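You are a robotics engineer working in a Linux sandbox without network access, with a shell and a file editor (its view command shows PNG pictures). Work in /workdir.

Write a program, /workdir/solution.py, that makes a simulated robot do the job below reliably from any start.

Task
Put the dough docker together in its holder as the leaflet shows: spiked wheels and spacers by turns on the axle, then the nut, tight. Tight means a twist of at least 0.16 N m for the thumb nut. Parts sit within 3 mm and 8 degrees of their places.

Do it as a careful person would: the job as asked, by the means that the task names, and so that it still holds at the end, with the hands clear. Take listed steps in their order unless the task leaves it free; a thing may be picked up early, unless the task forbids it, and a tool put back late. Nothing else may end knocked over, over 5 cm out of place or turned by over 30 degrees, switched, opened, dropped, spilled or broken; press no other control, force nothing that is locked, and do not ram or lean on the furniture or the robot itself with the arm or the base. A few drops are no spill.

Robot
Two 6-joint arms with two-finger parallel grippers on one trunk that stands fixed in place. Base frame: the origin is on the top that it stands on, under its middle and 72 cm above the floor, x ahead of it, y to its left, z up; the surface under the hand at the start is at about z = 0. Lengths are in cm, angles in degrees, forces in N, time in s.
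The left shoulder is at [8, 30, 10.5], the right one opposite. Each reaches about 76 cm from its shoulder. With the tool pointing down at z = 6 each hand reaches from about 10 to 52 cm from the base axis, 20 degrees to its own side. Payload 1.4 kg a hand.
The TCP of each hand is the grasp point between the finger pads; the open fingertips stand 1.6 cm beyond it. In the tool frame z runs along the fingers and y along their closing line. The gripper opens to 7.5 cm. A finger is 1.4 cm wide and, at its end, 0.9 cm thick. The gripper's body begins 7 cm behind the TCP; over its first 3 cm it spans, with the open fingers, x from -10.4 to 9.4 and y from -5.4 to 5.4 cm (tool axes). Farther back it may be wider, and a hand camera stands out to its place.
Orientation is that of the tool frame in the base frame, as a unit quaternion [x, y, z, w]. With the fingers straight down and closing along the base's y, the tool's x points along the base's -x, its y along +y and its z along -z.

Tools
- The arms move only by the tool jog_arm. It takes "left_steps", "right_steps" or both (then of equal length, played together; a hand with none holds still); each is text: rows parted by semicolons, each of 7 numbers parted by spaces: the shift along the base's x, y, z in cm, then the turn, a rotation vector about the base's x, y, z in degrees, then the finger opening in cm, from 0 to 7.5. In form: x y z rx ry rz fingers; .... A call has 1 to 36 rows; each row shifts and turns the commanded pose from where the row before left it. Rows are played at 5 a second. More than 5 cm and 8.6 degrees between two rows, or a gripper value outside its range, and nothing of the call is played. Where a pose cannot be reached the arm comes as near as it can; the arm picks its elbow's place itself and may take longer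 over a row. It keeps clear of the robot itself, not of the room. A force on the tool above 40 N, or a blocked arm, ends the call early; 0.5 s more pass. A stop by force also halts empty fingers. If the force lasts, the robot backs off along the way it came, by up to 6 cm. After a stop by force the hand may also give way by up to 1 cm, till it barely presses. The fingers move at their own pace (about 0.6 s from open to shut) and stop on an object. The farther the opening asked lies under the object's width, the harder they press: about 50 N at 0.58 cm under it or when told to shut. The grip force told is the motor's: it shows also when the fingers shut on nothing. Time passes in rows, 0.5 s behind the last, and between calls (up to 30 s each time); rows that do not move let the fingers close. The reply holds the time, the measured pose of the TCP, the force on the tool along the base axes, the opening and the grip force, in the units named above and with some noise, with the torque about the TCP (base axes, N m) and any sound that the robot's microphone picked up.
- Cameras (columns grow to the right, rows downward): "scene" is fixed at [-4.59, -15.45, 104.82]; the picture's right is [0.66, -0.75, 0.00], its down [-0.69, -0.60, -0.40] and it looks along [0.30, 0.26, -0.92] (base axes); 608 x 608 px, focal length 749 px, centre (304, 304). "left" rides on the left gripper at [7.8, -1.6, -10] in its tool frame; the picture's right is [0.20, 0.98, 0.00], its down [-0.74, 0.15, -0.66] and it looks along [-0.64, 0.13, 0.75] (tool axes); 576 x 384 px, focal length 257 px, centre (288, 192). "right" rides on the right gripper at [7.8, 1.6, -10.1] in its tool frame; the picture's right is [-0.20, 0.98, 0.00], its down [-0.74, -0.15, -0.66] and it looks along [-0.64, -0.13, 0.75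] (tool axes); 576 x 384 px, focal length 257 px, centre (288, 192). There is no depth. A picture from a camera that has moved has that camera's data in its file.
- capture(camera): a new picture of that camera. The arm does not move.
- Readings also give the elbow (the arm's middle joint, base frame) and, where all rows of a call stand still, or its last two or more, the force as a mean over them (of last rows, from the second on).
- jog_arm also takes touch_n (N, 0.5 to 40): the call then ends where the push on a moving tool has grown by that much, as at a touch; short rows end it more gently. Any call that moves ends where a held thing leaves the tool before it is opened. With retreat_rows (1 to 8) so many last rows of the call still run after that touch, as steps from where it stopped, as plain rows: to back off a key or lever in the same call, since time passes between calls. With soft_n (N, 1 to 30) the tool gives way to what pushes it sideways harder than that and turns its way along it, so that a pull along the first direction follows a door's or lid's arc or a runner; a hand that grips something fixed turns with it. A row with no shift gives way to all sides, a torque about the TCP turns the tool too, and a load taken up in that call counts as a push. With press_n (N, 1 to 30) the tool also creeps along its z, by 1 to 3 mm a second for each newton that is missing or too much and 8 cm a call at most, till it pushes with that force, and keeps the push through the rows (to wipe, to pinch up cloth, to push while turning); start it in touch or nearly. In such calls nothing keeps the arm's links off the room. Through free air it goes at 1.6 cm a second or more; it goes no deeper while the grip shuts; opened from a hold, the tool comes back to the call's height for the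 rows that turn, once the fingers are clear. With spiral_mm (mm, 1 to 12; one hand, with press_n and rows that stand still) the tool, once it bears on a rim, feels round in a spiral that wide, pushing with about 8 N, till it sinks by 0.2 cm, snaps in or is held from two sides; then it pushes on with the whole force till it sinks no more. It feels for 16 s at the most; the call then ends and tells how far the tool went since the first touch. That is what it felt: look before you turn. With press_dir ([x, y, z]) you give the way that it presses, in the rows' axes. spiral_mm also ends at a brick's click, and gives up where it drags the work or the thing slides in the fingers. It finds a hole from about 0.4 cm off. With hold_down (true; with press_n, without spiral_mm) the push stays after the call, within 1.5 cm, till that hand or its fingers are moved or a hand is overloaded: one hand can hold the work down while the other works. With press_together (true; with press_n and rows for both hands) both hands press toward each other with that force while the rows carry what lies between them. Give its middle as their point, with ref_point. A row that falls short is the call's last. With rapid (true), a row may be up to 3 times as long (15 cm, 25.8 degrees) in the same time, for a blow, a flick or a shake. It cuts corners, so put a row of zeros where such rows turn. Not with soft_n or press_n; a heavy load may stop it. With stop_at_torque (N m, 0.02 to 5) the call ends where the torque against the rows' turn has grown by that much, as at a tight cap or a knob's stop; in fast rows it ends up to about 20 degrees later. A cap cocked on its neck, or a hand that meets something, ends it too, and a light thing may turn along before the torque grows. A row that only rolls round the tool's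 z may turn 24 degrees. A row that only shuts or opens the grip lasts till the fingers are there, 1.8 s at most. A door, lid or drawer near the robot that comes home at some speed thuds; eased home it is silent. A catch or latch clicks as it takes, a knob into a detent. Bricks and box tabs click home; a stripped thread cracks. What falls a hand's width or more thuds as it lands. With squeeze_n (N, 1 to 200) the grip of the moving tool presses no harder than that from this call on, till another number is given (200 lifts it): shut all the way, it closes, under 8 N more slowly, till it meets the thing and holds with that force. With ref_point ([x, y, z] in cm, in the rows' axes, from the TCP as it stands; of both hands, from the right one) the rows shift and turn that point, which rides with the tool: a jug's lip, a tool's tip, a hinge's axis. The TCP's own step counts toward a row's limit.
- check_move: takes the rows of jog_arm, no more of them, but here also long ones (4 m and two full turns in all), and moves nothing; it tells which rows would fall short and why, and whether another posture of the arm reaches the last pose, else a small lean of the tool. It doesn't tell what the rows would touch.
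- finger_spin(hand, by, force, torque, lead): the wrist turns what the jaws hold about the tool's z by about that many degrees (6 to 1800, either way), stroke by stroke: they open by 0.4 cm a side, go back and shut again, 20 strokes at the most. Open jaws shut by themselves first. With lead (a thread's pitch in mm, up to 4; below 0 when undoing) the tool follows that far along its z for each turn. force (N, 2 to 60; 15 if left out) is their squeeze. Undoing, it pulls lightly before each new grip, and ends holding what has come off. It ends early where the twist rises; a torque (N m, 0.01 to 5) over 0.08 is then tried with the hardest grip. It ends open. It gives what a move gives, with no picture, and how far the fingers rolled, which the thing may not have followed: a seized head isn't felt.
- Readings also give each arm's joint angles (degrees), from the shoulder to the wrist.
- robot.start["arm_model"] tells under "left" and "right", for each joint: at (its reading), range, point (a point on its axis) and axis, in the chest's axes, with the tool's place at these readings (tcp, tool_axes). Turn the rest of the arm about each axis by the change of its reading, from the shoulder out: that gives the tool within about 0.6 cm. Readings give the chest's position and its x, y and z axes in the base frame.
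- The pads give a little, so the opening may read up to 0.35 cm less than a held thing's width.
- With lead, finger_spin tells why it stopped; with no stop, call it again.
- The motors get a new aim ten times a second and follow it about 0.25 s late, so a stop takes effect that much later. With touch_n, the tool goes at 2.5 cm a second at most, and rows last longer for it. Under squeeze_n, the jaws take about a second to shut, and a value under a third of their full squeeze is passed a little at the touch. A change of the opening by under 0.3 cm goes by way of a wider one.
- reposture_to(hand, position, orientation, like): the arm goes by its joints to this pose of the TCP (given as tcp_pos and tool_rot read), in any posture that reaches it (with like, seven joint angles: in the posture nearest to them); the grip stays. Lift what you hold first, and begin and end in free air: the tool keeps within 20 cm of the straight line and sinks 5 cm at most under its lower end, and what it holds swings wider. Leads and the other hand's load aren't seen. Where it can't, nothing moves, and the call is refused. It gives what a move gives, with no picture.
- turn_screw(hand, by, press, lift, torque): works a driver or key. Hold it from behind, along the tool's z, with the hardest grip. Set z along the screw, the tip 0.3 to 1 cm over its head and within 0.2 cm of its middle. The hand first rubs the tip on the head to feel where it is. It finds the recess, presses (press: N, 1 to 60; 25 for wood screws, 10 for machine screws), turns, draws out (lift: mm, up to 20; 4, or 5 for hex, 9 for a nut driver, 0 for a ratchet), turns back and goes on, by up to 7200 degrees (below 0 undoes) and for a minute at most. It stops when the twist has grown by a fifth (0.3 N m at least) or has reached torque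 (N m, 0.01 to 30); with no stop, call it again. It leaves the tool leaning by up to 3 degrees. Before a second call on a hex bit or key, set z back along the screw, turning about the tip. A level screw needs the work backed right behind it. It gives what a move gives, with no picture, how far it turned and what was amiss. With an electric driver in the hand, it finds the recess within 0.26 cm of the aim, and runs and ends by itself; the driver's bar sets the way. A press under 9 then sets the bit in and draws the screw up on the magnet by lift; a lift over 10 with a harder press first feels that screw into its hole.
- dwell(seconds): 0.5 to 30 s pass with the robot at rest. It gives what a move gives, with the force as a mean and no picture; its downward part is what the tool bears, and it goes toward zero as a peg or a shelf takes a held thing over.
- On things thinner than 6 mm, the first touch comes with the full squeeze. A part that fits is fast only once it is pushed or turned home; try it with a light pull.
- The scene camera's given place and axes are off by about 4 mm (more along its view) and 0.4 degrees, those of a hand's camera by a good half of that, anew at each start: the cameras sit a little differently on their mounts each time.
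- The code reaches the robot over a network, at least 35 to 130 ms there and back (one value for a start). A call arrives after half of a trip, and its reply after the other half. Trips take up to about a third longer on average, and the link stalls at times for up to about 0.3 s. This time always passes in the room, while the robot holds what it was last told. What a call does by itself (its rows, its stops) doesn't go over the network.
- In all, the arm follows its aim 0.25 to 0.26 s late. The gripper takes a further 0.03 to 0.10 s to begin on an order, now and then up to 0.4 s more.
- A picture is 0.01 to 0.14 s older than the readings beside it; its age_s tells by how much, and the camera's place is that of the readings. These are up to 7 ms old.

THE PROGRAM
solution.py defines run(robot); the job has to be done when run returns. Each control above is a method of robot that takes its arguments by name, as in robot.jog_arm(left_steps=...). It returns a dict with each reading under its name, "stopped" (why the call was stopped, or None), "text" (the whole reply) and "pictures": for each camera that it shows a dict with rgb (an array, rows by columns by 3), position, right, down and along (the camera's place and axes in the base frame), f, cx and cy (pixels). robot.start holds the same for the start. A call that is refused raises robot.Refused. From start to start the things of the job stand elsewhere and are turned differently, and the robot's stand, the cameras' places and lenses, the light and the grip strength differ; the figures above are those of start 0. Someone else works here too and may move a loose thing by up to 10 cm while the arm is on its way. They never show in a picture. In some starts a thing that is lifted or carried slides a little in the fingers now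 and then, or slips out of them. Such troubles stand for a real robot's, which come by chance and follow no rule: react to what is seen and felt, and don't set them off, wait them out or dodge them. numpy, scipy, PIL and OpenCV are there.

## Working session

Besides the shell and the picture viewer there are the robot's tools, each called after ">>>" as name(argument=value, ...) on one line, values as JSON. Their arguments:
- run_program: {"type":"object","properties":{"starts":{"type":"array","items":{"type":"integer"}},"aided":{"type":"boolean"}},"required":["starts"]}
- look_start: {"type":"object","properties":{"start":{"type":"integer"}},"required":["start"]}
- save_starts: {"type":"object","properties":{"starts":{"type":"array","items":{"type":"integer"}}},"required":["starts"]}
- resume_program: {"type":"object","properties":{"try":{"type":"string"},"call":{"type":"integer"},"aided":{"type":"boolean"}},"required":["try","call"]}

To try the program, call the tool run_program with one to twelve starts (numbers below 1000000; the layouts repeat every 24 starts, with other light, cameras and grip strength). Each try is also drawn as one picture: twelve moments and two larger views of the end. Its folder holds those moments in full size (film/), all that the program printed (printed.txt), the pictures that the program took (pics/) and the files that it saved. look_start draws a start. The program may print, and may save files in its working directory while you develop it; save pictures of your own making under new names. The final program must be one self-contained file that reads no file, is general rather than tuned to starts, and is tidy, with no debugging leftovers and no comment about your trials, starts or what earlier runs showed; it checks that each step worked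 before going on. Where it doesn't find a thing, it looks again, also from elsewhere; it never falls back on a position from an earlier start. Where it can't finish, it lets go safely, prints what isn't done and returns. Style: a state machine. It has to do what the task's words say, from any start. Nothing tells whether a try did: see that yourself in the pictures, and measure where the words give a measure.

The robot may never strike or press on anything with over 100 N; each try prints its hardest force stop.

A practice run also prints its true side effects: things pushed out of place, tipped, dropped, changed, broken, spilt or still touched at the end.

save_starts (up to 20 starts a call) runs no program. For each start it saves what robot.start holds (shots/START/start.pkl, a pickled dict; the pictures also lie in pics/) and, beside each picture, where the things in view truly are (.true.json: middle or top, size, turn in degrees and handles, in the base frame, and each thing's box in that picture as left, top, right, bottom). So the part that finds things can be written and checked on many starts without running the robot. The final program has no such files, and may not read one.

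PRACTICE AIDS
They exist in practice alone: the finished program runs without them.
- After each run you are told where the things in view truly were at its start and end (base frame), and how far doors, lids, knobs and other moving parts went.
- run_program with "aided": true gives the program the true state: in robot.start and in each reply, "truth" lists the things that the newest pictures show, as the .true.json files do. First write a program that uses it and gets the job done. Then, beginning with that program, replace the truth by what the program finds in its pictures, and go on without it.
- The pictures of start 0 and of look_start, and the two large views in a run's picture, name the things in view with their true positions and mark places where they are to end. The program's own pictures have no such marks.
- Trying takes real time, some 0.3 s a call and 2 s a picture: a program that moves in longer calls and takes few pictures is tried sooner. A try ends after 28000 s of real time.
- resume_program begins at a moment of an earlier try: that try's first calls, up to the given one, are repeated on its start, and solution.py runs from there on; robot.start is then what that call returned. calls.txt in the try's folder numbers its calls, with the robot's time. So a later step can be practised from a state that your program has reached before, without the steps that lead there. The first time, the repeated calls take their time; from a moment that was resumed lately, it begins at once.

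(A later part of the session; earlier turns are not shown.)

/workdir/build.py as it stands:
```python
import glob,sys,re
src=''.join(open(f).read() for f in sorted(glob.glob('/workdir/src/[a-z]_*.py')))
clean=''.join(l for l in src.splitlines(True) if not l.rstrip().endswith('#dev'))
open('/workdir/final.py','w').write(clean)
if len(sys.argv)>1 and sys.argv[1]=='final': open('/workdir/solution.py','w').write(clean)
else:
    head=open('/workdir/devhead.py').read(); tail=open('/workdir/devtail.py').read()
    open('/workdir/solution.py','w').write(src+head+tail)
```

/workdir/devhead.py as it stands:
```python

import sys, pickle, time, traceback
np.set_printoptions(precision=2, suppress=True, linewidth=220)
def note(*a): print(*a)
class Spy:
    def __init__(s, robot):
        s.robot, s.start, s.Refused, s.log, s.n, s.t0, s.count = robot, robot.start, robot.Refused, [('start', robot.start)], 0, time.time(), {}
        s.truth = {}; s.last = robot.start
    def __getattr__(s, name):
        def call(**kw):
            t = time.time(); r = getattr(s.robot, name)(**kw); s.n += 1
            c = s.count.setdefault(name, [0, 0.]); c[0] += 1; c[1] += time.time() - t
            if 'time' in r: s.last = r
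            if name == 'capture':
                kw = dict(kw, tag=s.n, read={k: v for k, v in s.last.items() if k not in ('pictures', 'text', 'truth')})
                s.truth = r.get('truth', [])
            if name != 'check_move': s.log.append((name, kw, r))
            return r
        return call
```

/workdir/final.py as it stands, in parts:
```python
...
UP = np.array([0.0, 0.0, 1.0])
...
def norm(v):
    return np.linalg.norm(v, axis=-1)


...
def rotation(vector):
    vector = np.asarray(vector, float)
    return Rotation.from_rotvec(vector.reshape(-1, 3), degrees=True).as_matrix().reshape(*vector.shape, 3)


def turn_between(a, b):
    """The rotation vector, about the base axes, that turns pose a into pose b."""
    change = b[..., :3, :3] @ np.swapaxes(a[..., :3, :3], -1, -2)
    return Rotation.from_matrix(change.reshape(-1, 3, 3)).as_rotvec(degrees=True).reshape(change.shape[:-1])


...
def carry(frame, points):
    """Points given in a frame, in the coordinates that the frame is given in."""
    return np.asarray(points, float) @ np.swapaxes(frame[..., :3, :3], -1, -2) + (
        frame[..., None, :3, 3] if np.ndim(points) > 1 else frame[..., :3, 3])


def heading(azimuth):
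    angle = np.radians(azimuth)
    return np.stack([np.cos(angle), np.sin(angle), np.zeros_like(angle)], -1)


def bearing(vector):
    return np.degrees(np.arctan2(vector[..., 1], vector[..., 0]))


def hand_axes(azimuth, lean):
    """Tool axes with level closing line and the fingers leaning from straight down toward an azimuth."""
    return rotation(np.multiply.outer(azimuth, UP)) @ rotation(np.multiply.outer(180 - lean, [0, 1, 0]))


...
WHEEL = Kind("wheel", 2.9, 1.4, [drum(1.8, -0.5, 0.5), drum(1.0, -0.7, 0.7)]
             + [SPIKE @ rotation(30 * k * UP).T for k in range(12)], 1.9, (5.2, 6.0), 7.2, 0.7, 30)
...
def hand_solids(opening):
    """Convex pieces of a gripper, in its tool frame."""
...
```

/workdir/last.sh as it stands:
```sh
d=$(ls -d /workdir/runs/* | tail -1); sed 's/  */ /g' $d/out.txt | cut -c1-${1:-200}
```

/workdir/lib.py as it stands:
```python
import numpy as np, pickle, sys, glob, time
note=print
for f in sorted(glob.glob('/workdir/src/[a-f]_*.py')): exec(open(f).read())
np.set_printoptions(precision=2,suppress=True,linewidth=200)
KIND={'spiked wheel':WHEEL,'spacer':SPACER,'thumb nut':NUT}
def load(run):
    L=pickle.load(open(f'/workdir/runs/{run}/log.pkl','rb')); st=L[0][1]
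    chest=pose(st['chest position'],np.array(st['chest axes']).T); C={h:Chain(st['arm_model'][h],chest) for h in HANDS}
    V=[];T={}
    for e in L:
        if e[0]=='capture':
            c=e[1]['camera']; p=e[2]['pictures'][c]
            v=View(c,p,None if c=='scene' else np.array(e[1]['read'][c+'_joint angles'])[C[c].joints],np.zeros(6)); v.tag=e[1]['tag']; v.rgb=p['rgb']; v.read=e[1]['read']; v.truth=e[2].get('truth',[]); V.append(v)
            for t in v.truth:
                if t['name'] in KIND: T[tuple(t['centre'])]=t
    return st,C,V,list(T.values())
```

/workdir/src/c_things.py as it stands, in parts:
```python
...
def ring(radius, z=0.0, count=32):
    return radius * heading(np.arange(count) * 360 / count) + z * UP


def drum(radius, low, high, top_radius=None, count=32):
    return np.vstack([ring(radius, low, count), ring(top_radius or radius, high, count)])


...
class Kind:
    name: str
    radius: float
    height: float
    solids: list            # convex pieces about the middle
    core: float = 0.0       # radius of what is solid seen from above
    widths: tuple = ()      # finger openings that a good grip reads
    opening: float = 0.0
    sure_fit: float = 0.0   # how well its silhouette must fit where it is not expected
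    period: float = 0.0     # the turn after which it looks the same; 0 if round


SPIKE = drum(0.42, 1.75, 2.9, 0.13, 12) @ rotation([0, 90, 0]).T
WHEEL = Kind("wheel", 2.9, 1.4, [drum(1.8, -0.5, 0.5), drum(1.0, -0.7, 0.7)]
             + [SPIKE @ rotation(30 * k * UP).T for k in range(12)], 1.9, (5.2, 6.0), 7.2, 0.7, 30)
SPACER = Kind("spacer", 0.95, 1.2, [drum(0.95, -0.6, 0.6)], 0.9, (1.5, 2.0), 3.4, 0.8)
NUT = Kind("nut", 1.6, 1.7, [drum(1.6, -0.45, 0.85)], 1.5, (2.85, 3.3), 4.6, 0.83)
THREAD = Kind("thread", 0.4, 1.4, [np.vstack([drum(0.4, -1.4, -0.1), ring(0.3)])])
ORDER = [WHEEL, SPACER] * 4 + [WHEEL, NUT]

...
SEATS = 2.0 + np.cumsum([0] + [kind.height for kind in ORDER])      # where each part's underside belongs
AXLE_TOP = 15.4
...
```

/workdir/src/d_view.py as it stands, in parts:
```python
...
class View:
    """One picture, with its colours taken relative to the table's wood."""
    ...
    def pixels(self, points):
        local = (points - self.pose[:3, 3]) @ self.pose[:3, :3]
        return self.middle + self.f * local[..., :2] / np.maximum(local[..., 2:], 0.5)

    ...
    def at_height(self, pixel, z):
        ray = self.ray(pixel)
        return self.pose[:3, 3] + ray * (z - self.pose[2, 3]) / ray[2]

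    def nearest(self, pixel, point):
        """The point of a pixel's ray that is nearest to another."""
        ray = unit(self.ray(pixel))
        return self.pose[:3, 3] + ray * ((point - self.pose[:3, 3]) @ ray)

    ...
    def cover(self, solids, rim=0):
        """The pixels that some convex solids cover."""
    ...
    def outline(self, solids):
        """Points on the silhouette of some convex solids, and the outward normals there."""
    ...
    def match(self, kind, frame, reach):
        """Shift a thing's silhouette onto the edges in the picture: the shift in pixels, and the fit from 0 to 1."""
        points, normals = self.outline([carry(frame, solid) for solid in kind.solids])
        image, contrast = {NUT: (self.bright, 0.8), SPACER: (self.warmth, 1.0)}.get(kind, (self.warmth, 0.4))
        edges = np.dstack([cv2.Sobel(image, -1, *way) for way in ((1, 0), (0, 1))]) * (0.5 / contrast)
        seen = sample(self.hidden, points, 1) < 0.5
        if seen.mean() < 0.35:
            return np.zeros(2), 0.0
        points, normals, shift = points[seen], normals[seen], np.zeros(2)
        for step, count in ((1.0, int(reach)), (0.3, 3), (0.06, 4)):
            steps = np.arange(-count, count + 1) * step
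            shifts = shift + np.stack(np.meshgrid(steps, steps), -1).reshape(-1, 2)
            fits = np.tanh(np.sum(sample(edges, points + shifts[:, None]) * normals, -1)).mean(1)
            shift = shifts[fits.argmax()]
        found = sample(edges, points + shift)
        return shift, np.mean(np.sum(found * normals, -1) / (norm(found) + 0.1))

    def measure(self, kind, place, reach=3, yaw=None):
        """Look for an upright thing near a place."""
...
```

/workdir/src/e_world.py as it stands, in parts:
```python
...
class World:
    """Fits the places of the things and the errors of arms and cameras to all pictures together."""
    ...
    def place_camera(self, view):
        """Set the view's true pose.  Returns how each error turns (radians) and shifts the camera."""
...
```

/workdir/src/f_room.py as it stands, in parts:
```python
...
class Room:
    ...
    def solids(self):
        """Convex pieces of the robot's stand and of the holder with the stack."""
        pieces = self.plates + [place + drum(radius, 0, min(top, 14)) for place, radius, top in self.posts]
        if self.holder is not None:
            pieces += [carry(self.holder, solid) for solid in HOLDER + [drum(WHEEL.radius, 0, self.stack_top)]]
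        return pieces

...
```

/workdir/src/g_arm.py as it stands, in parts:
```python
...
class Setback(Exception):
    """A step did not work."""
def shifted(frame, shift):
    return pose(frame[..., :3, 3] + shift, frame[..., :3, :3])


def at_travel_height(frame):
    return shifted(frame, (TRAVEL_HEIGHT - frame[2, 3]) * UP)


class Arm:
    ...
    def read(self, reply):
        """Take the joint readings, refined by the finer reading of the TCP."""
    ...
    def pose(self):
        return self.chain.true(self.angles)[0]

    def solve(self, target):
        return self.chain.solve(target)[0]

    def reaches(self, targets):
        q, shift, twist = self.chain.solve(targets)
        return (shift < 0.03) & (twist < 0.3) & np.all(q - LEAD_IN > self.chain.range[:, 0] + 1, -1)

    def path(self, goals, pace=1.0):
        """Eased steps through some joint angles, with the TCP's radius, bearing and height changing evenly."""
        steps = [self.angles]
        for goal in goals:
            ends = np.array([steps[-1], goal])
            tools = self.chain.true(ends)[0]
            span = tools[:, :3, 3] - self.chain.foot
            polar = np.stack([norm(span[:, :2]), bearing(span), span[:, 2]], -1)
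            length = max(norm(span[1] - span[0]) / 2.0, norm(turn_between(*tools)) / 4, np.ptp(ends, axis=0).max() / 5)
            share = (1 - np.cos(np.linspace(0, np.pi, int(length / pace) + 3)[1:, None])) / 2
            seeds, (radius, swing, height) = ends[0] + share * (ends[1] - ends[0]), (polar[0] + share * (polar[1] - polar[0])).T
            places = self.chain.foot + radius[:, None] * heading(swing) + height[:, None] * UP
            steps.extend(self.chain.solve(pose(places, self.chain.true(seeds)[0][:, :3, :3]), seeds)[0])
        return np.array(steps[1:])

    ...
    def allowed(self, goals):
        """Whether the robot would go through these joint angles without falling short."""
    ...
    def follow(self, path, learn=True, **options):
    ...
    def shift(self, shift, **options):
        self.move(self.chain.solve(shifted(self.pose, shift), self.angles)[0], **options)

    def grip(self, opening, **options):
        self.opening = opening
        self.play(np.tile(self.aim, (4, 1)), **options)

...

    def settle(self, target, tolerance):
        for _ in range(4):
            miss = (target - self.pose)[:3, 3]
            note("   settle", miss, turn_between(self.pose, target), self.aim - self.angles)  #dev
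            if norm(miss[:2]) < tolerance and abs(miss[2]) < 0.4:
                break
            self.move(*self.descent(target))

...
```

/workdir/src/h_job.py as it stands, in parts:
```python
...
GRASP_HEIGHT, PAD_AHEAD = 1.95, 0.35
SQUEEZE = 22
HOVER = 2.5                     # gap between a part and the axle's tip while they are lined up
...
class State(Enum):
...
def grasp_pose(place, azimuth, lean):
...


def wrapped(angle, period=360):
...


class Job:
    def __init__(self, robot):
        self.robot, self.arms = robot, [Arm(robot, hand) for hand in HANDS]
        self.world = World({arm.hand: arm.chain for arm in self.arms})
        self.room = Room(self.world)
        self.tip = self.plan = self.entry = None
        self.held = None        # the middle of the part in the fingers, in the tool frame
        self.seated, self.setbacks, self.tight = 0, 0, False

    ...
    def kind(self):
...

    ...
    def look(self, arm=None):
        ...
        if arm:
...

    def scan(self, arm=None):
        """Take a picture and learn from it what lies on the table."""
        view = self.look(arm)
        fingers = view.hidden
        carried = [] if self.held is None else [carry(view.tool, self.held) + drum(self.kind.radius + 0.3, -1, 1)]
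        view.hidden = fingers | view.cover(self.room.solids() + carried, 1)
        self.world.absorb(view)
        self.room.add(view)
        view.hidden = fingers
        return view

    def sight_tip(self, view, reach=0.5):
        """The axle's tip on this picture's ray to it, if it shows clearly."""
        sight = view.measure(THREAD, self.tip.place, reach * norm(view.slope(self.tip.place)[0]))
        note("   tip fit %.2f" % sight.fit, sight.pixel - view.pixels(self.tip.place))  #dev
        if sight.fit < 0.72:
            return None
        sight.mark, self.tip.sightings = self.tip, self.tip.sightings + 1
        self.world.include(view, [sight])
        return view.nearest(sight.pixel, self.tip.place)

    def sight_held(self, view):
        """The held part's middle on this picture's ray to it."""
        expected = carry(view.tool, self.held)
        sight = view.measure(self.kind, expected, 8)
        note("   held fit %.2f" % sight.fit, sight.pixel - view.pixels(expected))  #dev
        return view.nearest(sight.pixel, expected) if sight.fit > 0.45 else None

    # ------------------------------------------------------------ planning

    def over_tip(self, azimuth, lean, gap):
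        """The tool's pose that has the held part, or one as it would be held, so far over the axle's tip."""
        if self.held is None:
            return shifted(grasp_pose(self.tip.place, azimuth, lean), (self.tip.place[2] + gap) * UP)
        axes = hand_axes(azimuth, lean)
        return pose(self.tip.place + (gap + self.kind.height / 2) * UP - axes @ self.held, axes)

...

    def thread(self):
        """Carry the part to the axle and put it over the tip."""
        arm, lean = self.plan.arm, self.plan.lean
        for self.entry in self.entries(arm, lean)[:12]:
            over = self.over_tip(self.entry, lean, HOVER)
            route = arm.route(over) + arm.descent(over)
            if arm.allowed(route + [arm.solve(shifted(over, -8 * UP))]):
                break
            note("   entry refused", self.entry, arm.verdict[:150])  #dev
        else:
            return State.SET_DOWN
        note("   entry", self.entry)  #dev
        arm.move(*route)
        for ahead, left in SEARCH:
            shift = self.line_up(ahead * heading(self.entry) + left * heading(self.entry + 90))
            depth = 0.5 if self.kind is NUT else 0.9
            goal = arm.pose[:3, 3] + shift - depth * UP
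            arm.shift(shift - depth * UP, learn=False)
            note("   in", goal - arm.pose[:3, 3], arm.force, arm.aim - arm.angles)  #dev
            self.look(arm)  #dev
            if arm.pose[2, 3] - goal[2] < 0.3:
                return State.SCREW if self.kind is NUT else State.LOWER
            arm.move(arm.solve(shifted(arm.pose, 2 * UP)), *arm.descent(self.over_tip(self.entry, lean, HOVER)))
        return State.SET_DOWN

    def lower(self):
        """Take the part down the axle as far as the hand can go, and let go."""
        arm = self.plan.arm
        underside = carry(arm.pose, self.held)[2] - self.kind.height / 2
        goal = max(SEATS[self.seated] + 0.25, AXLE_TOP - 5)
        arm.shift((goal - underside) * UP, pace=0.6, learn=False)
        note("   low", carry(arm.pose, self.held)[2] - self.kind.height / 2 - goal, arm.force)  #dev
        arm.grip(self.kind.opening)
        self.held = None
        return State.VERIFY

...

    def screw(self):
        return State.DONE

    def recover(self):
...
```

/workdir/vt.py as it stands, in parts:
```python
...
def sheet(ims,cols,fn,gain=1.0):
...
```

```bash
cd /workdir && sh last.sh 190
```

```text
== SURVEY 0
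holder 1.4701848 0.0 [28.25 7. 0. ]
 tip fit 0.91 [-3.54 -2.7 ]
 tip fit 0.92 [-1.24 0.58]
 tip fit 0.92 [ 1.06 -0.52]
holder 1.4403181 0.0 [28.5 7. 0. ]
 tip fit 0.92 [-0.76 -0.24]
 tip fit 0.93 [-1. -0.54]
 tip fit 0.91 [0.36 0.3 ]
tip [28.23 6.99 15.29] [('wheel', 6, array([15.45, 19.84])), ('wheel', 7, array([30.14, 28.86])), ('wheel', 6, array([31.54, 38.56])), ('wheel', 10, array([32.57, 17.12])), ('wheel', 8, arra
== CHOOSE 0
plan [31.54 38.56 0.7 ] left 30.0 20 True merit 3.82 room 2.00
== GRASP 0
 settle [ 0.13 -0.07 0.01] [ 0.3 -0.04 -0.06] [ 0.58 0.41 0.55 -0.7 0.84 0.39]
 settle [-0.03 -0.07 -0.15] [-0.07 -0.11 0.07] [ 0.49 0.32 1.01 -1.08 0.62 0.47]
 down [0.01 0.06 0.06] [-0.06 -0.05 0.07] [-1.0, 1.0, 2.1]
 grip 5.53 fit 0.88 held [-0.1 -0.12 1.14] yaw -15.0 [0.02 0.13 0.21]
== THREAD 0
 entry -65.0
 [72 truth [([28.2, 6.9, 17.9], 1)] [ 0.06 -0.04 2.61] ]
 tip fit 0.85 [ 0.12 -1.06]
 held fit 0.54 [1.24 3.64]
 miss [-0.2 0.13 -2.01]
 settle [-0.22 0.14 0.49] [-0.57 -0.83 0.06] [ 0.57 -0.77 0.43 -0.7 0.84 0.52]
 settle [-0.04 0.02 0.26] [-0.39 -0.37 0.07] [ 0.53 -0.91 0.55 -0.83 0.76 0.56]
 [74 truth [([28.1, 7.0, 18.1], 1)] [-0.11 0.05 2.76] ]
 tip fit 0.88 [-0.42 -0.94]
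 held fit 0.55 [0.46 3.36]
 miss [-0.03 0.03 -2.18]
 in [0. 0. 0.13] [4.7, -2.7, 3.0] [ 0.53 -0.61 0.13 -0.4 0.77 0.53]
 [76 truth [([28.0, 7.0, 14.9], 0)] [-0.12 0.06 -0.5 ] ]
== LOWER 0
 low 0.0002013046779794081 [2.7, -2.4, 1.8]
== VERIFY 0
 [80 truth [([28.0, 7.0, 2.7], 0)] ]
 tip fit 0.92 [-0.24 0.3 ]
== CHOOSE 1
plan [22.53 15.29 0.62] left -40.0 20 True merit 4.17 room 2.00
== GRASP 1
 settle [-0.01 -0.04 0.04] [-0.19 -0.3 0.13] [ 0.72 0.18 0.79 -0.98 0.73 0.65]
 down [ 0.01 -0.03 0.06] [-0.08 -0.1 -0.11] [3.5, 0.4, 2.6]
 grip 1.75 fit 0.86 held [-0.05 -0.06 1.29] yaw 10.0 [ 0.07 -0.05 0.15]
== THREAD 1
 entry -65.0
 [91 truth [([28.1, 6.9, 17.9], 1)] [ 0.05 -0.13 2.64] ]
 tip fit 0.92 [-0.64 -0.18]
 held fit 0.82 [-1. 0.06]
 miss [-0.05 0.14 -2.07]
 settle [-0.06 0.15 0.43] [-0.48 -0.5 0.25] [ 0.54 -0.88 0.57 -0.73 0.71 0.68]
 settle [-0. 0.1 0.17] [-0.35 -0.53 0.22] [ 0.52 -1.25 1.04 -1.18 0.85 0.74]
 settle [-0.07 0.05 0.08] [-0.03 -0.1 -0.01] [ 0.6 -1.21 0.95 -0.98 0.84 0.72]
 settle [ 0.01 -0.09 0.02] [ 0.09 0.21 -0.26] [ 0.63 -0.72 0.41 -0.65 0.67 0.53]
 [96 truth [([28.0, 7.0, 18.6], 0)] [-0.05 -0. 3.28] ]
 tip fit 0.92 [-0.42 -0.3 ]
 held fit 0.84 [ 0.12 -0.3 ]
 miss [ 0.02 -0.02 -2.69]
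 in [ 0.03 0.05 -0.1 ] [3.0, -1.1, 2.9] [ 0.46 -1.25 1.12 -1.19 0.72 0.33]
 [98 truth [([28.0, 7.0, 15.1], 0)] [-0.05 -0.06 -0.19] ]
== LOWER 1
 low 0.11993873691324453 [4.8, -1.6, 2.4]
== VERIFY 1
 [102 truth [([28.0, 7.0, 4.0], 0)] ]
 tip fit 0.92 [ 0.64 -0.06]
== CHOOSE 2
plan [30.26 28.92 0.7 ] left -8.0 20 True merit 3.80 room 2.00
== GRASP 2
 settle [ 0.01 -0.02 -0.02] [-0.01 0.01 0.18] [ 0.62 0.69 0.49 -0.87 0.67 0.67]
 down [ 0.05 0.04 -0.04] [ 0.09 -0.16 -0.01] [-0.4, 0.0, 1.7]
 grip 5.57 fit 0.87 held [-0.03 -0.07 1.21] yaw -15.0 [0. 0.05 0.12]
== THREAD 2
 entry -65.0
 [113 truth [([28.2, 6.9, 18.1], 0)] [ 0.1 -0.09 2.76] ]
 tip fit 0.88 [-0.58 -1.18]
 held fit 0.57 [2.12 1. ]
 miss [-0.26 0.07 -2.13]
 settle [-0.28 0.07 0.37] [-0.35 -0.66 -0.07] [ 0.71 -0.82 0.44 -0.7 0.86 0.56]
 settle [-0.01 0.11 0.21] [-0.36 -0.31 -0.05] [ 0.5 -1.03 0.61 -0.83 0.67 0.39]
 settle [ 0.02 0.02 -0.03] [-0.23 0.1 -0.17] [ 0.37 -0.91 0.74 -0.94 0.37 0.18]
 [116 truth [([27.9, 6.9, 18.5], 0)] [-0.18 -0.04 3.15] ]
 tip fit 0.91 [-0.24 -0.7 ]
 held fit 0.59 [0.36 1.06]
 miss [ 0.12 0.07 -2.52]
 settle [ 0.12 0.08 -0.02] [-0.23 0.1 -0.17] [ 0.37 -0.91 0.74 -0.95 0.37 0.18]
 settle [-0. -0.08 0.05] [0.11 0.06 0.03] [ 0.58 -0.62 0.26 -0.64 0.59 0.43]
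 settle [ 0.13 0.07 -0.1 ] [ 0.11 0.08 -0.02] [ 0.27 -0.71 0.46 -0.77 0.49 0.11]
 settle [-0.1 -0.06 -0.07] [-0.21 0.03 0.07] [ 0.5 -1.14 0.91 -1.12 0.42 0.45]
 [121 truth [([28.0, 7.0, 18.4], 0)] [-0.02 0.04 3.09] ]
 tip fit 0.89 [-0.42 -0.64]
 held fit 0.56 [0.58 1.3 ]
 miss [-0.07 -0.03 -2.46]
 settle [-0.07 -0.03 0.04] [ 0.05 -0.19 0.01] [ 0.63 -0.99 0.76 -1.01 0.68 0.49]
 settle [-0.04 -0.02 0.08] [ 0.24 -0.09 0.16] [ 0.77 -0.77 0.43 -0.71 0.93 0.71]
 in [ 0.08 -0.02 -0. ] [3.5, -1.9, 2.0] [ 0.64 -0.78 0.47 -0.9 0.87 0.59]
 [124 truth [([27.9, 7.0, 15.0], 0)] [-0.17 0.04 -0.27] ]
== LOWER 2
 low 0.049836979425991856 [3.9, -1.6, 1.3]
== VERIFY 2
 [128 truth [([27.9, 7.0, 5.3], 0)] ]
 tip fit 0.92 [-0.36 -0.48]
== CHOOSE 3
plan [27.01 -2.96 0.64] right 30.0 25 True merit 3.96 room 2.00
== GRASP 3
 settle [-0.09 0.15 -0.13] [-0.29 -0.06 -0.1 ] [ 0.57 0.91 0.48 -0.94 0.86 0.68]
 settle [-0.05 0.05 0.03] [ 0.06 -0. 0.22] [ 0.53 0.68 0.57 -0.97 0.62 0.44]
 down [ 0.15 -0.1 -0.09] [ 0.06 -0.14 -0.1 ] [0.9, 0.2, 2.5]
 grip 1.78 fit 0.87 held [ 0.08 -0.03 1.31] yaw 0.0 [ 0.09 -0.04 0.13]
== THREAD 3
 entry 55.0
 [141 truth [([27.9, 7.1, 18.2], 0)] [-0.07 0.11 2.93] ]
 tip fit 0.92 [ 0.64 -0.42]
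 held fit 0.83 [0.48 0.76]
 miss [ 0.01 -0.13 -2.31]
 settle [ 0. -0.14 0.19] [ 0.15 -0.2 -0.19] [ 0.39 -0.86 0.61 -0.95 0.77 0.54]
 settle [ 0. -0.05 0.07] [ 0.16 -0.13 -0.23] [ 0.42 -1.03 0.9 -1.16 0.85 0.71]
 [143 truth [([27.9, 7.0, 18.3], 0)] [-0.04 0.03 2.97] ]
 tip fit 0.92 [ 0.3 -0.54]
 held fit 0.83 [0.24 1.18]
 miss [-0.02 -0.06 -2.41]
 settle [-0.02 -0.06 0.09] [ 0.16 -0.14 -0.24] [ 0.42 -1.04 0.9 -1.16 0.85 0.71]
 settle [ 0.02 -0.12 -0.03] [-0.17 0.07 -0.12] [ 0.33 -0.99 0.9 -0.95 0.84 0.65]
 settle [0.05 0.05 0.05] [ 0.11 -0.07 0.07] [ 0.34 -0.88 0.63 -0.99 0.78 0.55]
 settle [ 0.03 -0. 0.02] [-0.05 0.15 0.06] [ 0.26 -0.7 0.32 -0.69 0.64 0.5 ]
 [147 truth [([27.9, 7.0, 18.4], 0)] [-0.07 -0.02 3.01] ]
 tip fit 0.92 [ 0.42 -0.58]
 held fit 0.83 [0.24 1.76]
 miss [ 0. -0.01 -2.51]
 in [-0. -0.01 -0.02] [3.1, 3.4, 2.2] [ 0.28 -1.11 1.05 -1.32 0.68 0.44]
 [149 truth [([27.9, 7.0, 15.0], 0)] [-0.06 -0.03 -0.38] ]
== LOWER 3
 low -0.007301586762039847 [4.0, 6.2, 3.3]
== VERIFY 3
 [153 truth [([27.9, 7.0, 6.6], 0)] ]
 tip fit 0.92 [ 1.06 -0.42]
== CHOOSE 4
plan [32.66 17.12 0.69] left -82.0 25 True merit 3.47 room 1.98
== GRASP 4
 settle [ 0.02 -0.09 -0.02] [-0.18 0.12 -0.26] [ 0.45 0.69 0.28 -0.59 0.38 0.32]
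 down [-0.01 0.07 -0.1 ] [-0.1 -0.16 -0.05] [-0.8, 0.2, 2.2]
 grip 5.71 fit 0.81 held [ 0.28 -0.02 1.14] yaw -1.0 [0.06 0.11 0.1 ]
== THREAD 4
 entry -65.0
 [166 truth [([28.0, 7.0, 18.7], 0)] [-0.05 0.02 3.4 ] ]
 tip fit 0.92 [-0.42 -0.76]
 held fit 0.67 [ 0.36 -0.24]
 miss [ 0. -0.02 -2.72]
 in [0.06 0.01 0.02] [2.8, -1.8, 2.4] [ 0.29 -0.73 0.49 -0.84 0.42 0.41]
 [168 truth [([27.9, 7.0, 15.1], 0)] [-0.11 -0.02 -0.24] ]
== LOWER 4
 low 0.02643962054174054 [2.1, -0.9, 1.1]
== VERIFY 4
 [172 truth [([27.9, 7.0, 7.9], 0)] ]
 tip fit 0.92 [-0.12 -0.12]
== CHOOSE 5
plan [12.05 -7.24 0.6 ] left -80.0 20 True merit 3.70 room 2.00
== GRASP 5
 settle [-0.08 -0.01 -0.22] [ 0.25 -0.14 0.07] [ 0.56 0.9 0.39 -0.74 0.73 0.56]
 down [ 0.1 -0.01 -0.06] [-0.03 0.2 -0.08] [1.5, -0.2, 2.4]
 grip 1.73 fit 0.81 held [-0.05 0.03 1.33] yaw -10.0 [ 0.1 -0.1 0.12]
== THREAD 5
 entry -65.0
 [183 truth [([28.0, 7.0, 18.0], 1)] [ 0.09 -0.03 2.76] ]
 tip fit 0.92 [-0.64 0.06]
 held fit 0.78 [-1.58 -0.36]
 miss [-0.05 0.05 -2.15]
 settle [-0.05 0.06 0.35] [-0.5 -0.33 0.01] [ 0.46 -0.63 0.3 -0.62 0.49 0.52]
 settle [-0.04 0.07 0.08] [-0.38 -0.36 -0.08] [ 0.4 -1.02 0.89 -1.08 0.47 0.38]
 settle [-0. -0.04 0.08] [0.01 0.01 0.02] [ 0.47 -0.64 0.33 -0.69 0.52 0.5 ]
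 [186 truth [([28.0, 7.1, 18.3], 0)] [0.05 0.06 3.03] ]
 tip fit 0.91 [-0.58 -0.18]
 held fit 0.80 [-1.34 -0.64]
 miss [-0.01 -0.04 -2.41]
 in [0.06 0.01 0. ] [4.4, -2.5, 2.4] [ 0.41 -0.58 0.33 -0.73 0.58 0.44]
 [188 truth [([27.9, 7.0, 15.0], 0)] [-0.03 0.01 -0.29] ]
== LOWER 5
 low 0.0006224441690658722 [3.5, -1.5, 1.3]
== VERIFY 5
 [192 truth [([27.9, 7.0, 9.2], 0)] ]
 tip fit 0.92 [-0.64 -0.3 ]
== CHOOSE 6
plan [45.34 17.27 0.73] left -12.0 30 True merit 3.24 room 1.84
== GRASP 6
 settle [ 0.01 -0.14 0.03] [ 0.17 0.05 -0.09] [ 0.58 0.93 0.22 -0.58 0.68 0.39]
 settle [-0.07 -0.02 -0.06] [-0.23 0.14 0.09] [ 0.48 0.83 0.51 -0.75 0.42 0.57]
 down [0.16 0.06 0.04] [-0.07 -0.13 0.03] [0.8, 0.7, 1.5]
 grip 5.71 fit 0.78 held [-0.05 0.01 1.12] yaw 2.0 [0.14 0.04 0.3 ]
== THREAD 6
 entry -60.0
 [204 truth [([27.8, 7.2, 18.7], 1)] [-0.08 0.07 3.36] ]
 tip fit 0.91 [-0.18 -0.46]
 held fit 0.43 [-3.18 -0.64]
thread: the wheel does not show in the fingers
== RECOVER 6
== FINISH 6
seated 6 tight False setbacks 1 real 596 cpu 101 sim 398.2 {'jog_arm': (107, 355), 'capture': (66, 100), 'check_move': (32, 42)}
```

```bash
cd /workdir && cat >> lib.py <<'E'
def load2(run):
    L=pickle.load(open(glob.glob(f'/workdir/runs/{run}*/log.pkl')[0],'rb')); V={}
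    for e in L:
        if e[0]=='capture':
            k=e[1]; c=k['camera']; p=e[2]['pictures'][c]; v=View(c,p,k['reading'],k['way']); v.pose=k['pose']; v.tool=k['tool']; v.rgb=p['rgb']; v.k=k; v.truth=e[2].get('truth',[])
            if c!='scene': v.width=k['read'][c+'_grip_width']; v.hidden=v.cover([carry(v.tool,s) for s in hand_solids(v.width)])
            V[k['tag']]=v
    return V
def crop(v,c,w,h,z,pts=()):
    c=np.round(c).astype(int); im=cv2.resize(np.pad(v.rgb,((300,300),(300,300),(0,0)))[c[1]+300-h:c[1]+300+h,c[0]+300-w:c[0]+300+w],None,fx=z,fy=z,interpolation=cv2.INTER_CUBIC)
    for p in pts:
        p=((p-c+[w+.5,h+.5])*z).astype(int)
        if 0<=p[0]<im.shape[1] and 0<=p[1]<im.shape[0]: im[p[1],p[0]]=(0,255,0)
    return im
E
cat > t9.py <<'E'
from lib import *
from vt import sheet
V=load2('017'); ns=list(V); ims=[]
for n in (72,113,166,204):
    h=V[n].k['held']
    for m in (ns[ns.index(n)-1],n):
        v=V[m]; e=carry(v.tool,h); g=v.measure(WHEEL,e,8); print(m,g.fit,g.pixel-v.pixels(e),g.yaw)
        pts,_=v.outline([carry(pose(e,rotation(g.yaw*UP)),s) for s in WHEEL.solids]); ims.append(crop(v,v.pixels(e),75,48,4,pts+g.pixel-v.pixels(e)))
sheet(ims,2,'v/a.png',1.2)
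E
python t9.py
```

```text
68 0.8902138725006205 [ 0.24 -0.06] 15.0
72 0.5504664874842556 [0.82 1.88] 8.0
110 0.8688479075001251 [0.18 0.06] 7.0
113 0.566423309863362 [2.12 0.76] 12.0
163 0.824616593355101 [-0.06 -0.18] 7.0
166 0.6655701058782222 [ 0.3  -0.18] 25.0
201 0.7828513670324928 [ 0.   -0.42] 20.0
204 0.4233299380070829 [-3.   -0.12] 27.0
```

View /workdir/v/a.png

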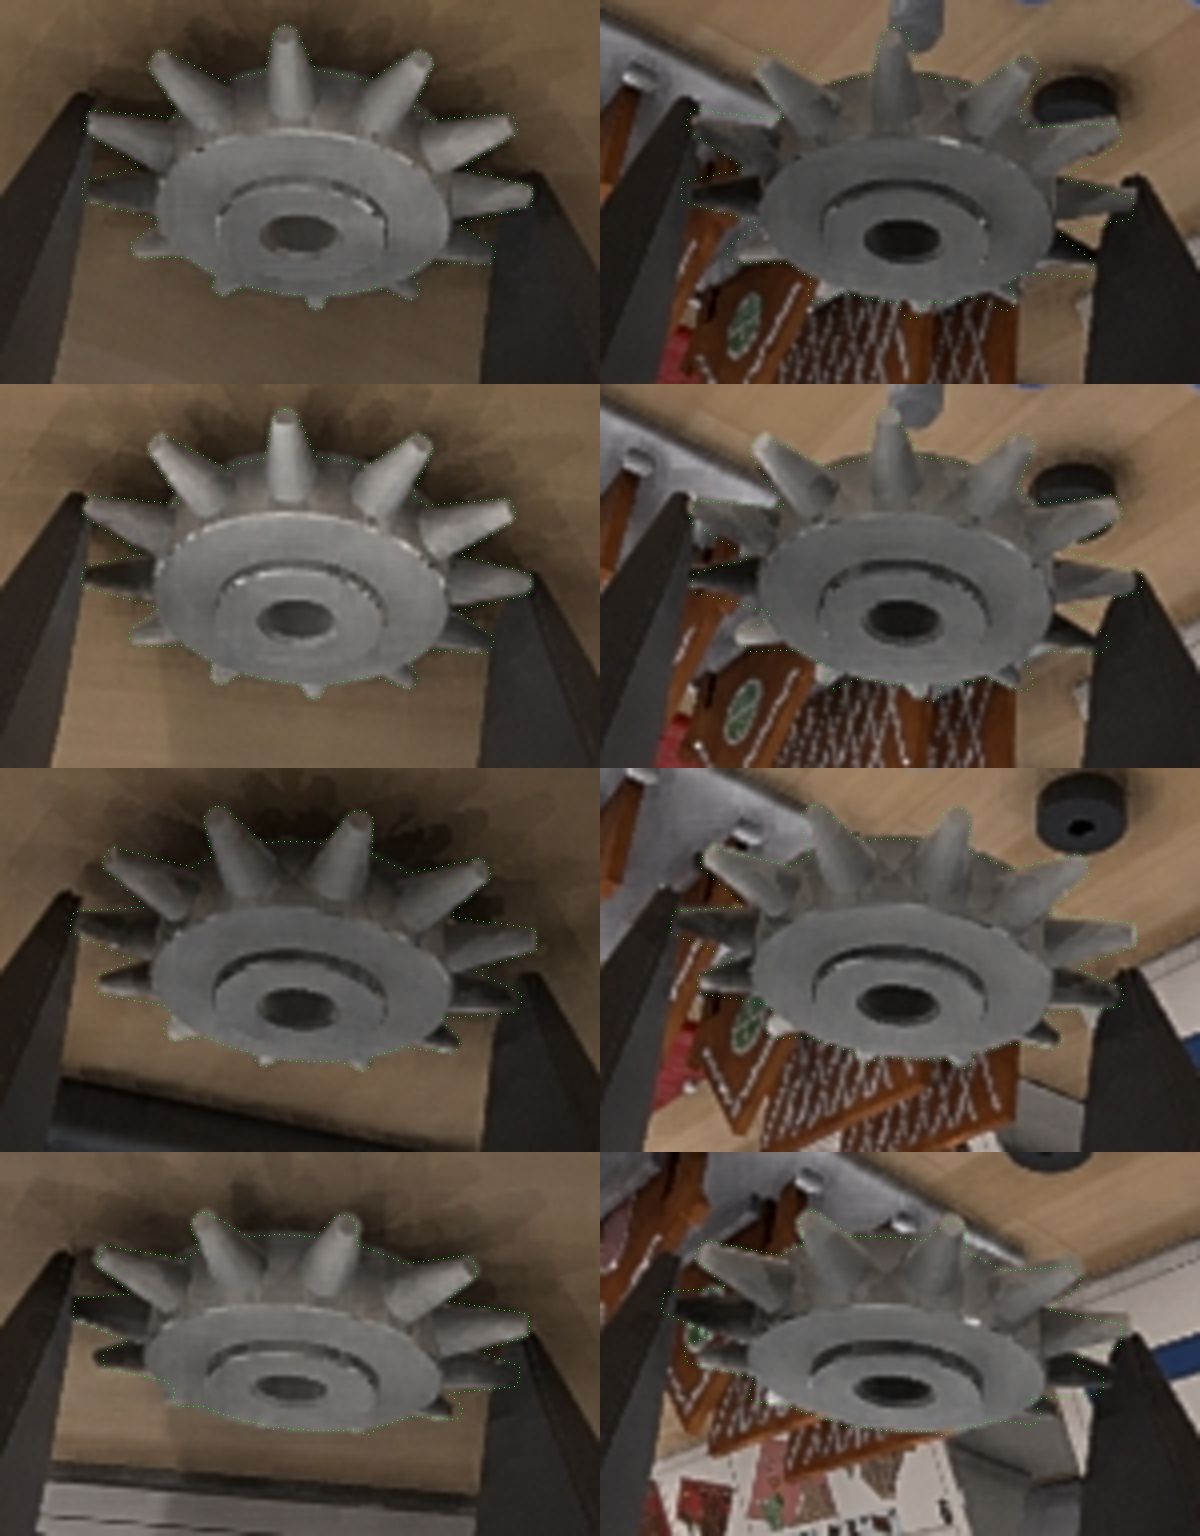

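```bash
cd /workdir && python - <<'E'
s=open('src/c_things.py').read()
s=s.replace('ORDER = [','BORE = Kind("bore", 0.43, 0.0, [ring(0.43)])\nORDER = [')
open('src/c_things.py','w').write(s)
s=open('src/d_view.py').read()
s=s.replace("{NUT: (self.bright, 0.8), SPACER","{NUT: (self.bright, 0.8), BORE: (self.bright, 0.6), SPACER")
open('src/d_view.py','w').write(s)
E
cat > t9.py <<'E'
from lib import *
from vt import sheet
V=load2('017'); ns=list(V); ims=[]
def one(v,e,kind):
    v.hidden=v.hidden*0 if kind is not WHEEL else v.hidden
    g=v.measure(kind,e,8); c=v.nearest(g.pixel,e); t=c+kind.height/2*UP; b=v.measure(BORE,t,6); print(kind.name,'sil %.2f'%g.fit,g.pixel-v.pixels(e),'bore %.2f'%b.fit,b.pixel-v.pixels(t),b.pixel-v.pixels(e+kind.height/2*UP))
    pts,_=v.outline([t+BORE.solids[0]]); ims.append(crop(v,v.pixels(e),33,27,3,(pts+b.pixel-v.pixels(t))[::3]))
for n in (72,113,166,204,91,141,183):
    h=V[n].k['held']; kind=ORDER[V[n].k['seated']]
    for m in (ns[ns.index(n)-1],n):
        one(V[m],carry(V[m].tool,h),kind)
st,C,V,T=load('015_start0'); W=World(C)
for i in (2,3,4,5,7,8):
    v=V[i]; W.place_camera(v); one(v,carry(v.tool,np.array([0.1,0,1.1])),NUT)
sheet(ims,6,'v/a.png',1.5)
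E
python t9.py
```

```text
wheel sil 0.89 [ 0.24 -0.06] bore 0.92 [ 0.   -1.42] [ 0.25 -1.48]
wheel sil 0.55 [0.82 1.88] bore 0.95 [-0.18 -1.06] [0.66 0.86]
wheel sil 0.87 [0.18 0.06] bore 0.93 [-0.3  -1.48] [-0.12 -1.42]
wheel sil 0.57 [2.12 0.76] bore 0.96 [-1.3  -2.06] [ 0.88 -1.28]
wheel sil 0.82 [-0.06 -0.18] bore 0.93 [-0.24 -0.3 ] [-0.3  -0.48]
wheel sil 0.67 [ 0.3  -0.18] bore 0.95 [-0.64 -1.24] [-0.33 -1.42]
wheel sil 0.78 [ 0.   -0.42] bore 0.93 [-0.94 -1.18] [-0.94 -1.61]
wheel sil 0.42 [-3.   -0.12] bore 0.96 [ 2.3  -1.36] [-0.75 -1.48]
spacer sil 0.82 [ 2.42 -1.18] bore 0.90 [-2.7   0.24] [-0.23 -0.96]
spacer sil 0.80 [2.52 0.36] bore 0.93 [-3.06 -1.42] [-0.48 -1.05]
spacer sil 0.86 [-1.18 -0.58] bore 0.90 [ 0.76 -1.  ] [-0.44 -1.59]
spacer sil 0.85 [-1.24 -1.48] bore 0.94 [1.48 0.48] [ 0.22 -1.02]
spacer sil 0.82 [ 1.7  -0.82] bore 0.95 [-2.52 -0.82] [-0.78 -1.65]
spacer sil 0.76 [ 1.36 -0.6 ] bore 0.92 [-2.64 -1.3 ] [-1.25 -1.91]
nut sil 0.72 [-0.58 -3.36] bore 0.94 [ 2.  -1.3] [ 1.41 -4.73]
nut sil 0.74 [ 0.12 -4.12] bore 0.94 [ 1.7  -1.64] [ 1.83 -5.84]
nut sil 0.70 [-1.18 -3.52] bore 0.95 [ 1.48 -1.64] [ 0.27 -5.23]
nut sil 0.70 [-1.12 -2.64] bore 0.95 [ 1.7  -1.48] [ 0.55 -4.17]
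nut sil 0.73 [-1.36 -4.58] bore 0.93 [ 0.7  -1.52] [-0.69 -6.19]
nut sil 0.66 [-1.82 -2.7 ] bore 0.93 [ 1.94 -2.94] [ 0.07 -5.69]
```

View /workdir/v/a.png

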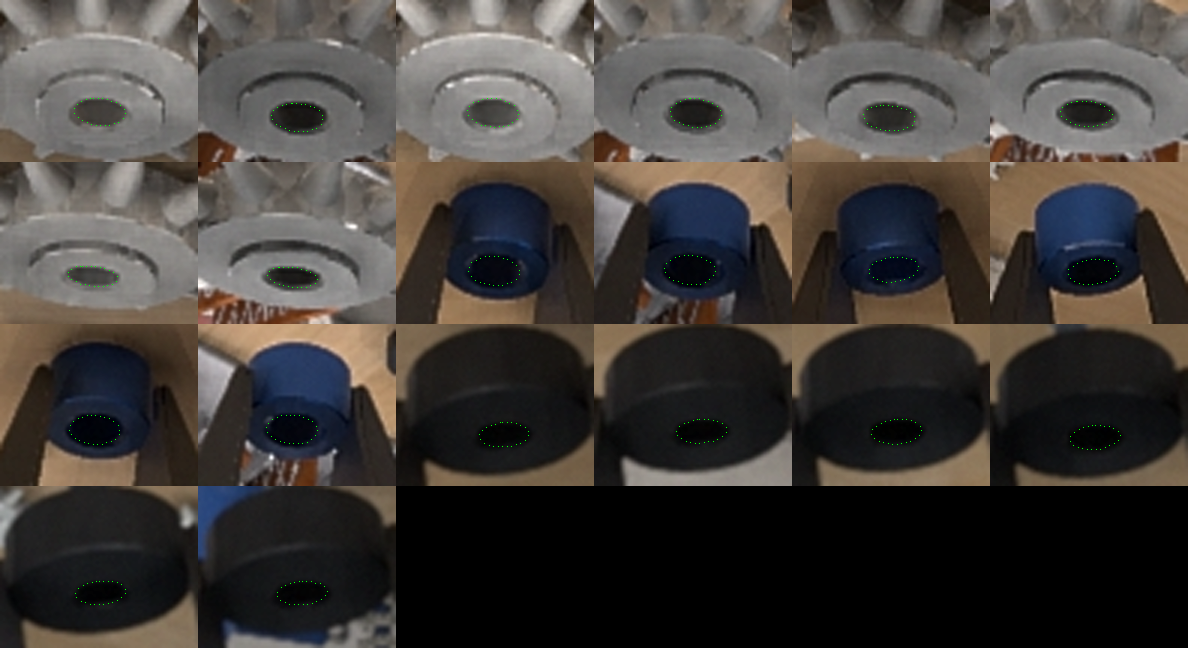

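```bash
cd /workdir && python - <<'E'
s=open('src/c_things.py').read()
s=s.replace('''    period: float = 0.0     # the turn after which it looks the same; 0 if round
''','''    period: float = 0.0     # the turn after which it looks the same; 0 if round

    @property
    def rim(self):
        """How high the bore's dark mouth lies over the underside."""
        return self.height - 0.08
''')
open('src/c_things.py','w').write(s)

s=open('src/g_arm.py').read()
old=s[s.index("            length = max("):s.index("            places = ")]
s=s.replace(old,'''            share = eased(max(norm(span[1] - span[0]) / 3.2, norm(turn_between(*tools)) / 6, np.ptp(ends, axis=0).max() / 7) / pace)
            seeds, (radius, swing, height) = ends[0] + share * (ends[1] - ends[0]), (polar[0] + share * (polar[1] - polar[0])).T
''')
s=s.replace('''def at_travel_height(frame):''','''def eased(rows):
    """The shares of a move done after each row, for a move that would take so many rows at its top speed."""
    count = int(rows) + 3
    speed = np.minimum(np.minimum(np.arange(count) + 1, np.arange(count)[::-1] + 0.5), 2)
    return (np.cumsum(speed) / speed.sum())[:, None]


def at_travel_height(frame):''')
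s=s.replace("np.tile(self.aim, (4, 1))","np.tile(self.aim, (2, 1))")
open('src/g_arm.py','w').write(s)

s=open('src/h_job.py').read()
old=s[s.index("    def sight_held"):s.index("    # ------------------------------------------------------------ planning")]
s=s.replace(old,'''    def sight_bore(self, view, expected):
        """The pixel of the bore of the part in the fingers."""
        sight = view.measure(BORE, expected, 11)
        note("   bore fit %.2f" % sight.fit, sight.pixel - view.pixels(expected), self.plan.arm.width)  #dev
        if sight.fit < 0.78 or not self.kind.widths[0] < self.plan.arm.width < self.kind.widths[1]:
            raise Setback(f"the {self.kind.name} is not well between the fingers")
        return sight.pixel

''')
s=s.replace("(gap + self.kind.height / 2) * UP - axes @ self.held","(gap + self.kind.rim) * UP - axes @ self.held")
s=s.replace("# the middle of the part in the fingers","# the mouth of the bore of the part in the fingers")
s=s.replace("drum(self.kind.radius + 0.3, -1, 1)","drum(self.kind.radius + 0.3, -self.kind.height - 0.3, 0.3)")
old=s[s.index("        view = self.look(arm)\n        sight = view.measure(kind, carry"):s.index("    def thread")]
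s=s.replace(old,'''        view = self.look(arm)
        expected = view.tool[:3, 3] * [1, 1, 0] + PAD_AHEAD * heading(plan.azimuth) + kind.rim * UP
        plan.mark.failures += 1
        self.held = carry(np.linalg.inv(view.tool), view.at_height(self.sight_bore(view, expected), kind.rim))
        note("   held", self.held, "yaw", wrapped(plan.mark.yaw - plan.azimuth, 30), (grasp - arm.pose)[:3, 3])  #dev
        plan.mark.there = False
        return State.THREAD if plan.direct else State.SET_DOWN

    def line_up(self, aside):
        """Bring the held part over the tip by sight.  Returns where its bore's mouth is when it lies on the tip."""
        arm, axes = self.plan.arm, hand_axes(self.entry, self.plan.lean)
        for _ in range(3):
            view = self.scan(arm)
            tip, expected = self.sight_tip(view), carry(view.tool, self.held)
            bore = view.nearest(self.sight_bore(view, expected), expected)
            self.held = carry(np.linalg.inv(view.tool), bore)
            goal = (self.tip.place if tip is None else tip) + aside + self.kind.rim * UP
            note("   miss", goal - bore)  #dev
            arm.settle(pose(goal + HOVER * UP - axes @ self.held, axes), 0.07, self.held)
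            if norm((goal - bore)[:2]) < 0.2:
                break
        return goal

''')
old=s[s.index("            shift = self.line_up("):s.index("                return State.SCREW if")]
s=s.replace(old,'''            goal = self.line_up(ahead * heading(self.entry) + left * heading(self.entry + 90))
            goal = goal - (0.6 if self.kind is NUT else 0.9) * UP
            arm.shift(goal - carry(arm.pose, self.held), pace=0.5, learn=False)
            note("   in", goal - carry(arm.pose, self.held), arm.force, arm.aim - arm.angles)  #dev
            self.look(arm)  #dev
            if carry(arm.pose, self.held)[2] - goal[2] < 0.3:
''')
s=s.replace("underside = carry(arm.pose, self.held)[2] - self.kind.height / 2","underside = carry(arm.pose, self.held)[2] - self.kind.rim")
s=s.replace("carry(arm.pose, self.held)[2] - self.kind.height / 2 - goal","carry(arm.pose, self.held)[2] - self.kind.rim - goal")
s=s.replace('''    def screw(self):
        return State.DONE
''','''    def around_nut(self, azimuth, underside):
        return shifted(grasp_pose(self.tip.place, azimuth, self.plan.lean), (underside + 0.2) * UP)

    def arc(self, first, last, high, low, step=7.0):
        share = eased(abs(last - first) / step)[:, 0]
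        return self.plan.arm.solve(self.around_nut(first + share * (last - first), (high + share * (low - high))[:, None]))

    def screw(self):
        arm = self.plan.arm
        arm.grip(NUT.opening)
        self.held = None
        underside = AXLE_TOP - 0.7
        turns = self.entry + np.arange(-90, 91, 5.0)
        fine = arm.reaches(self.around_nut(turns, underside + 0.5)) & arm.reaches(self.around_nut(turns, SEATS[-2] - 0.5))
        note(turns[fine])  #dev
        runs = ndimage.label(fine)[0]
        turns = turns[runs == runs[18]]
        first, last, azimuth = turns[-1], turns[0], self.entry
        first, last = min(first, self.entry + 65), max(last, self.entry - 65)
        note(arm.allowed(list(self.arc(azimuth, first, underside, underside, 20)) + list(self.arc(first, last, underside, underside, 20))), arm.verdict[:300])  #dev
        stops = 0
        for stroke in range(50):
            arm.opening = NUT.opening
            arm.follow(np.vstack([arm.angles, self.arc(azimuth, first, underside, underside)]))
            back = arm.torque
            view = self.look(arm)
            sight = view.measure(NUT, self.tip.place * [1, 1, 0] + (underside + NUT.height / 2) * UP, 8)
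            heights = np.arange(13, 17, 0.02)
            seen = heights[norm(view.pixels(self.tip.place * [1, 1, 0] + (heights[:, None] + NUT.height / 2) * UP) - sight.pixel).argmin()]
            note("stroke", stroke, "%.2f seen %.2f fit %.2f" % (underside, seen, sight.fit), (self.around_nut(first, underside) - arm.pose)[:3, 3], [(t['centre'], t['yaw'], t['tilt']) for t in self.robot.truth if t['name'] == 'thumb nut' or 'frame' in t['name']])  #dev
            if sight.fit > 0.6:
                underside = (underside + seen) / 2
            arm.grip(0, squeeze_n=[22, 12, 16][stops % 3] if stops else SQUEEZE)
            shut = arm.torque
            near = underside < SEATS[-2] + 0.2
            stop = arm.follow(self.arc(first, last, underside - 0.15, underside - 0.2, 3 if near else 7), learn=False, stop_at_torque=0.15 + 0.05 * stops)
            azimuth = first + wrapped(bearing(-arm.pose[:3, 0]) - first)
            note("    torque back %.2f shut %.2f end %.2f" % (back, shut, arm.torque), stop, "az %.0f of %.0f..%.0f" % (azimuth, first, last), arm.width, arm.force, (self.around_nut(azimuth, underside) - arm.pose)[:3, 3], arm.aim - arm.angles)  #dev
            if stop and underside < SEATS[-2] + 0.2:
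                stops += 1
                if stops > 3:
                    break
            underside -= 0.04
        arm.grip(NUT.opening)
        self.look(arm)
        return State.FINISH
''')
open('src/h_job.py','w').write(s)
s=open('src/g_arm.py').read()
s=s.replace('''    def settle(self, target, tolerance):
        for _ in range(4):
            miss = (target - self.pose)[:3, 3]
''','''    def settle(self, target, tolerance, point=(0, 0, 0)):
        """Come down on a pose anew until a point of the tool misses its place by little."""
        for _ in range(4):
            miss = carry(target, point) - carry(self.pose, point)
''').replace("abs(miss[2]) < 0.4","abs(miss[2]) < 0.6")
open('src/g_arm.py','w').write(s)
E
python build.py && python -c "import solution"
```

```text
(no output)
```

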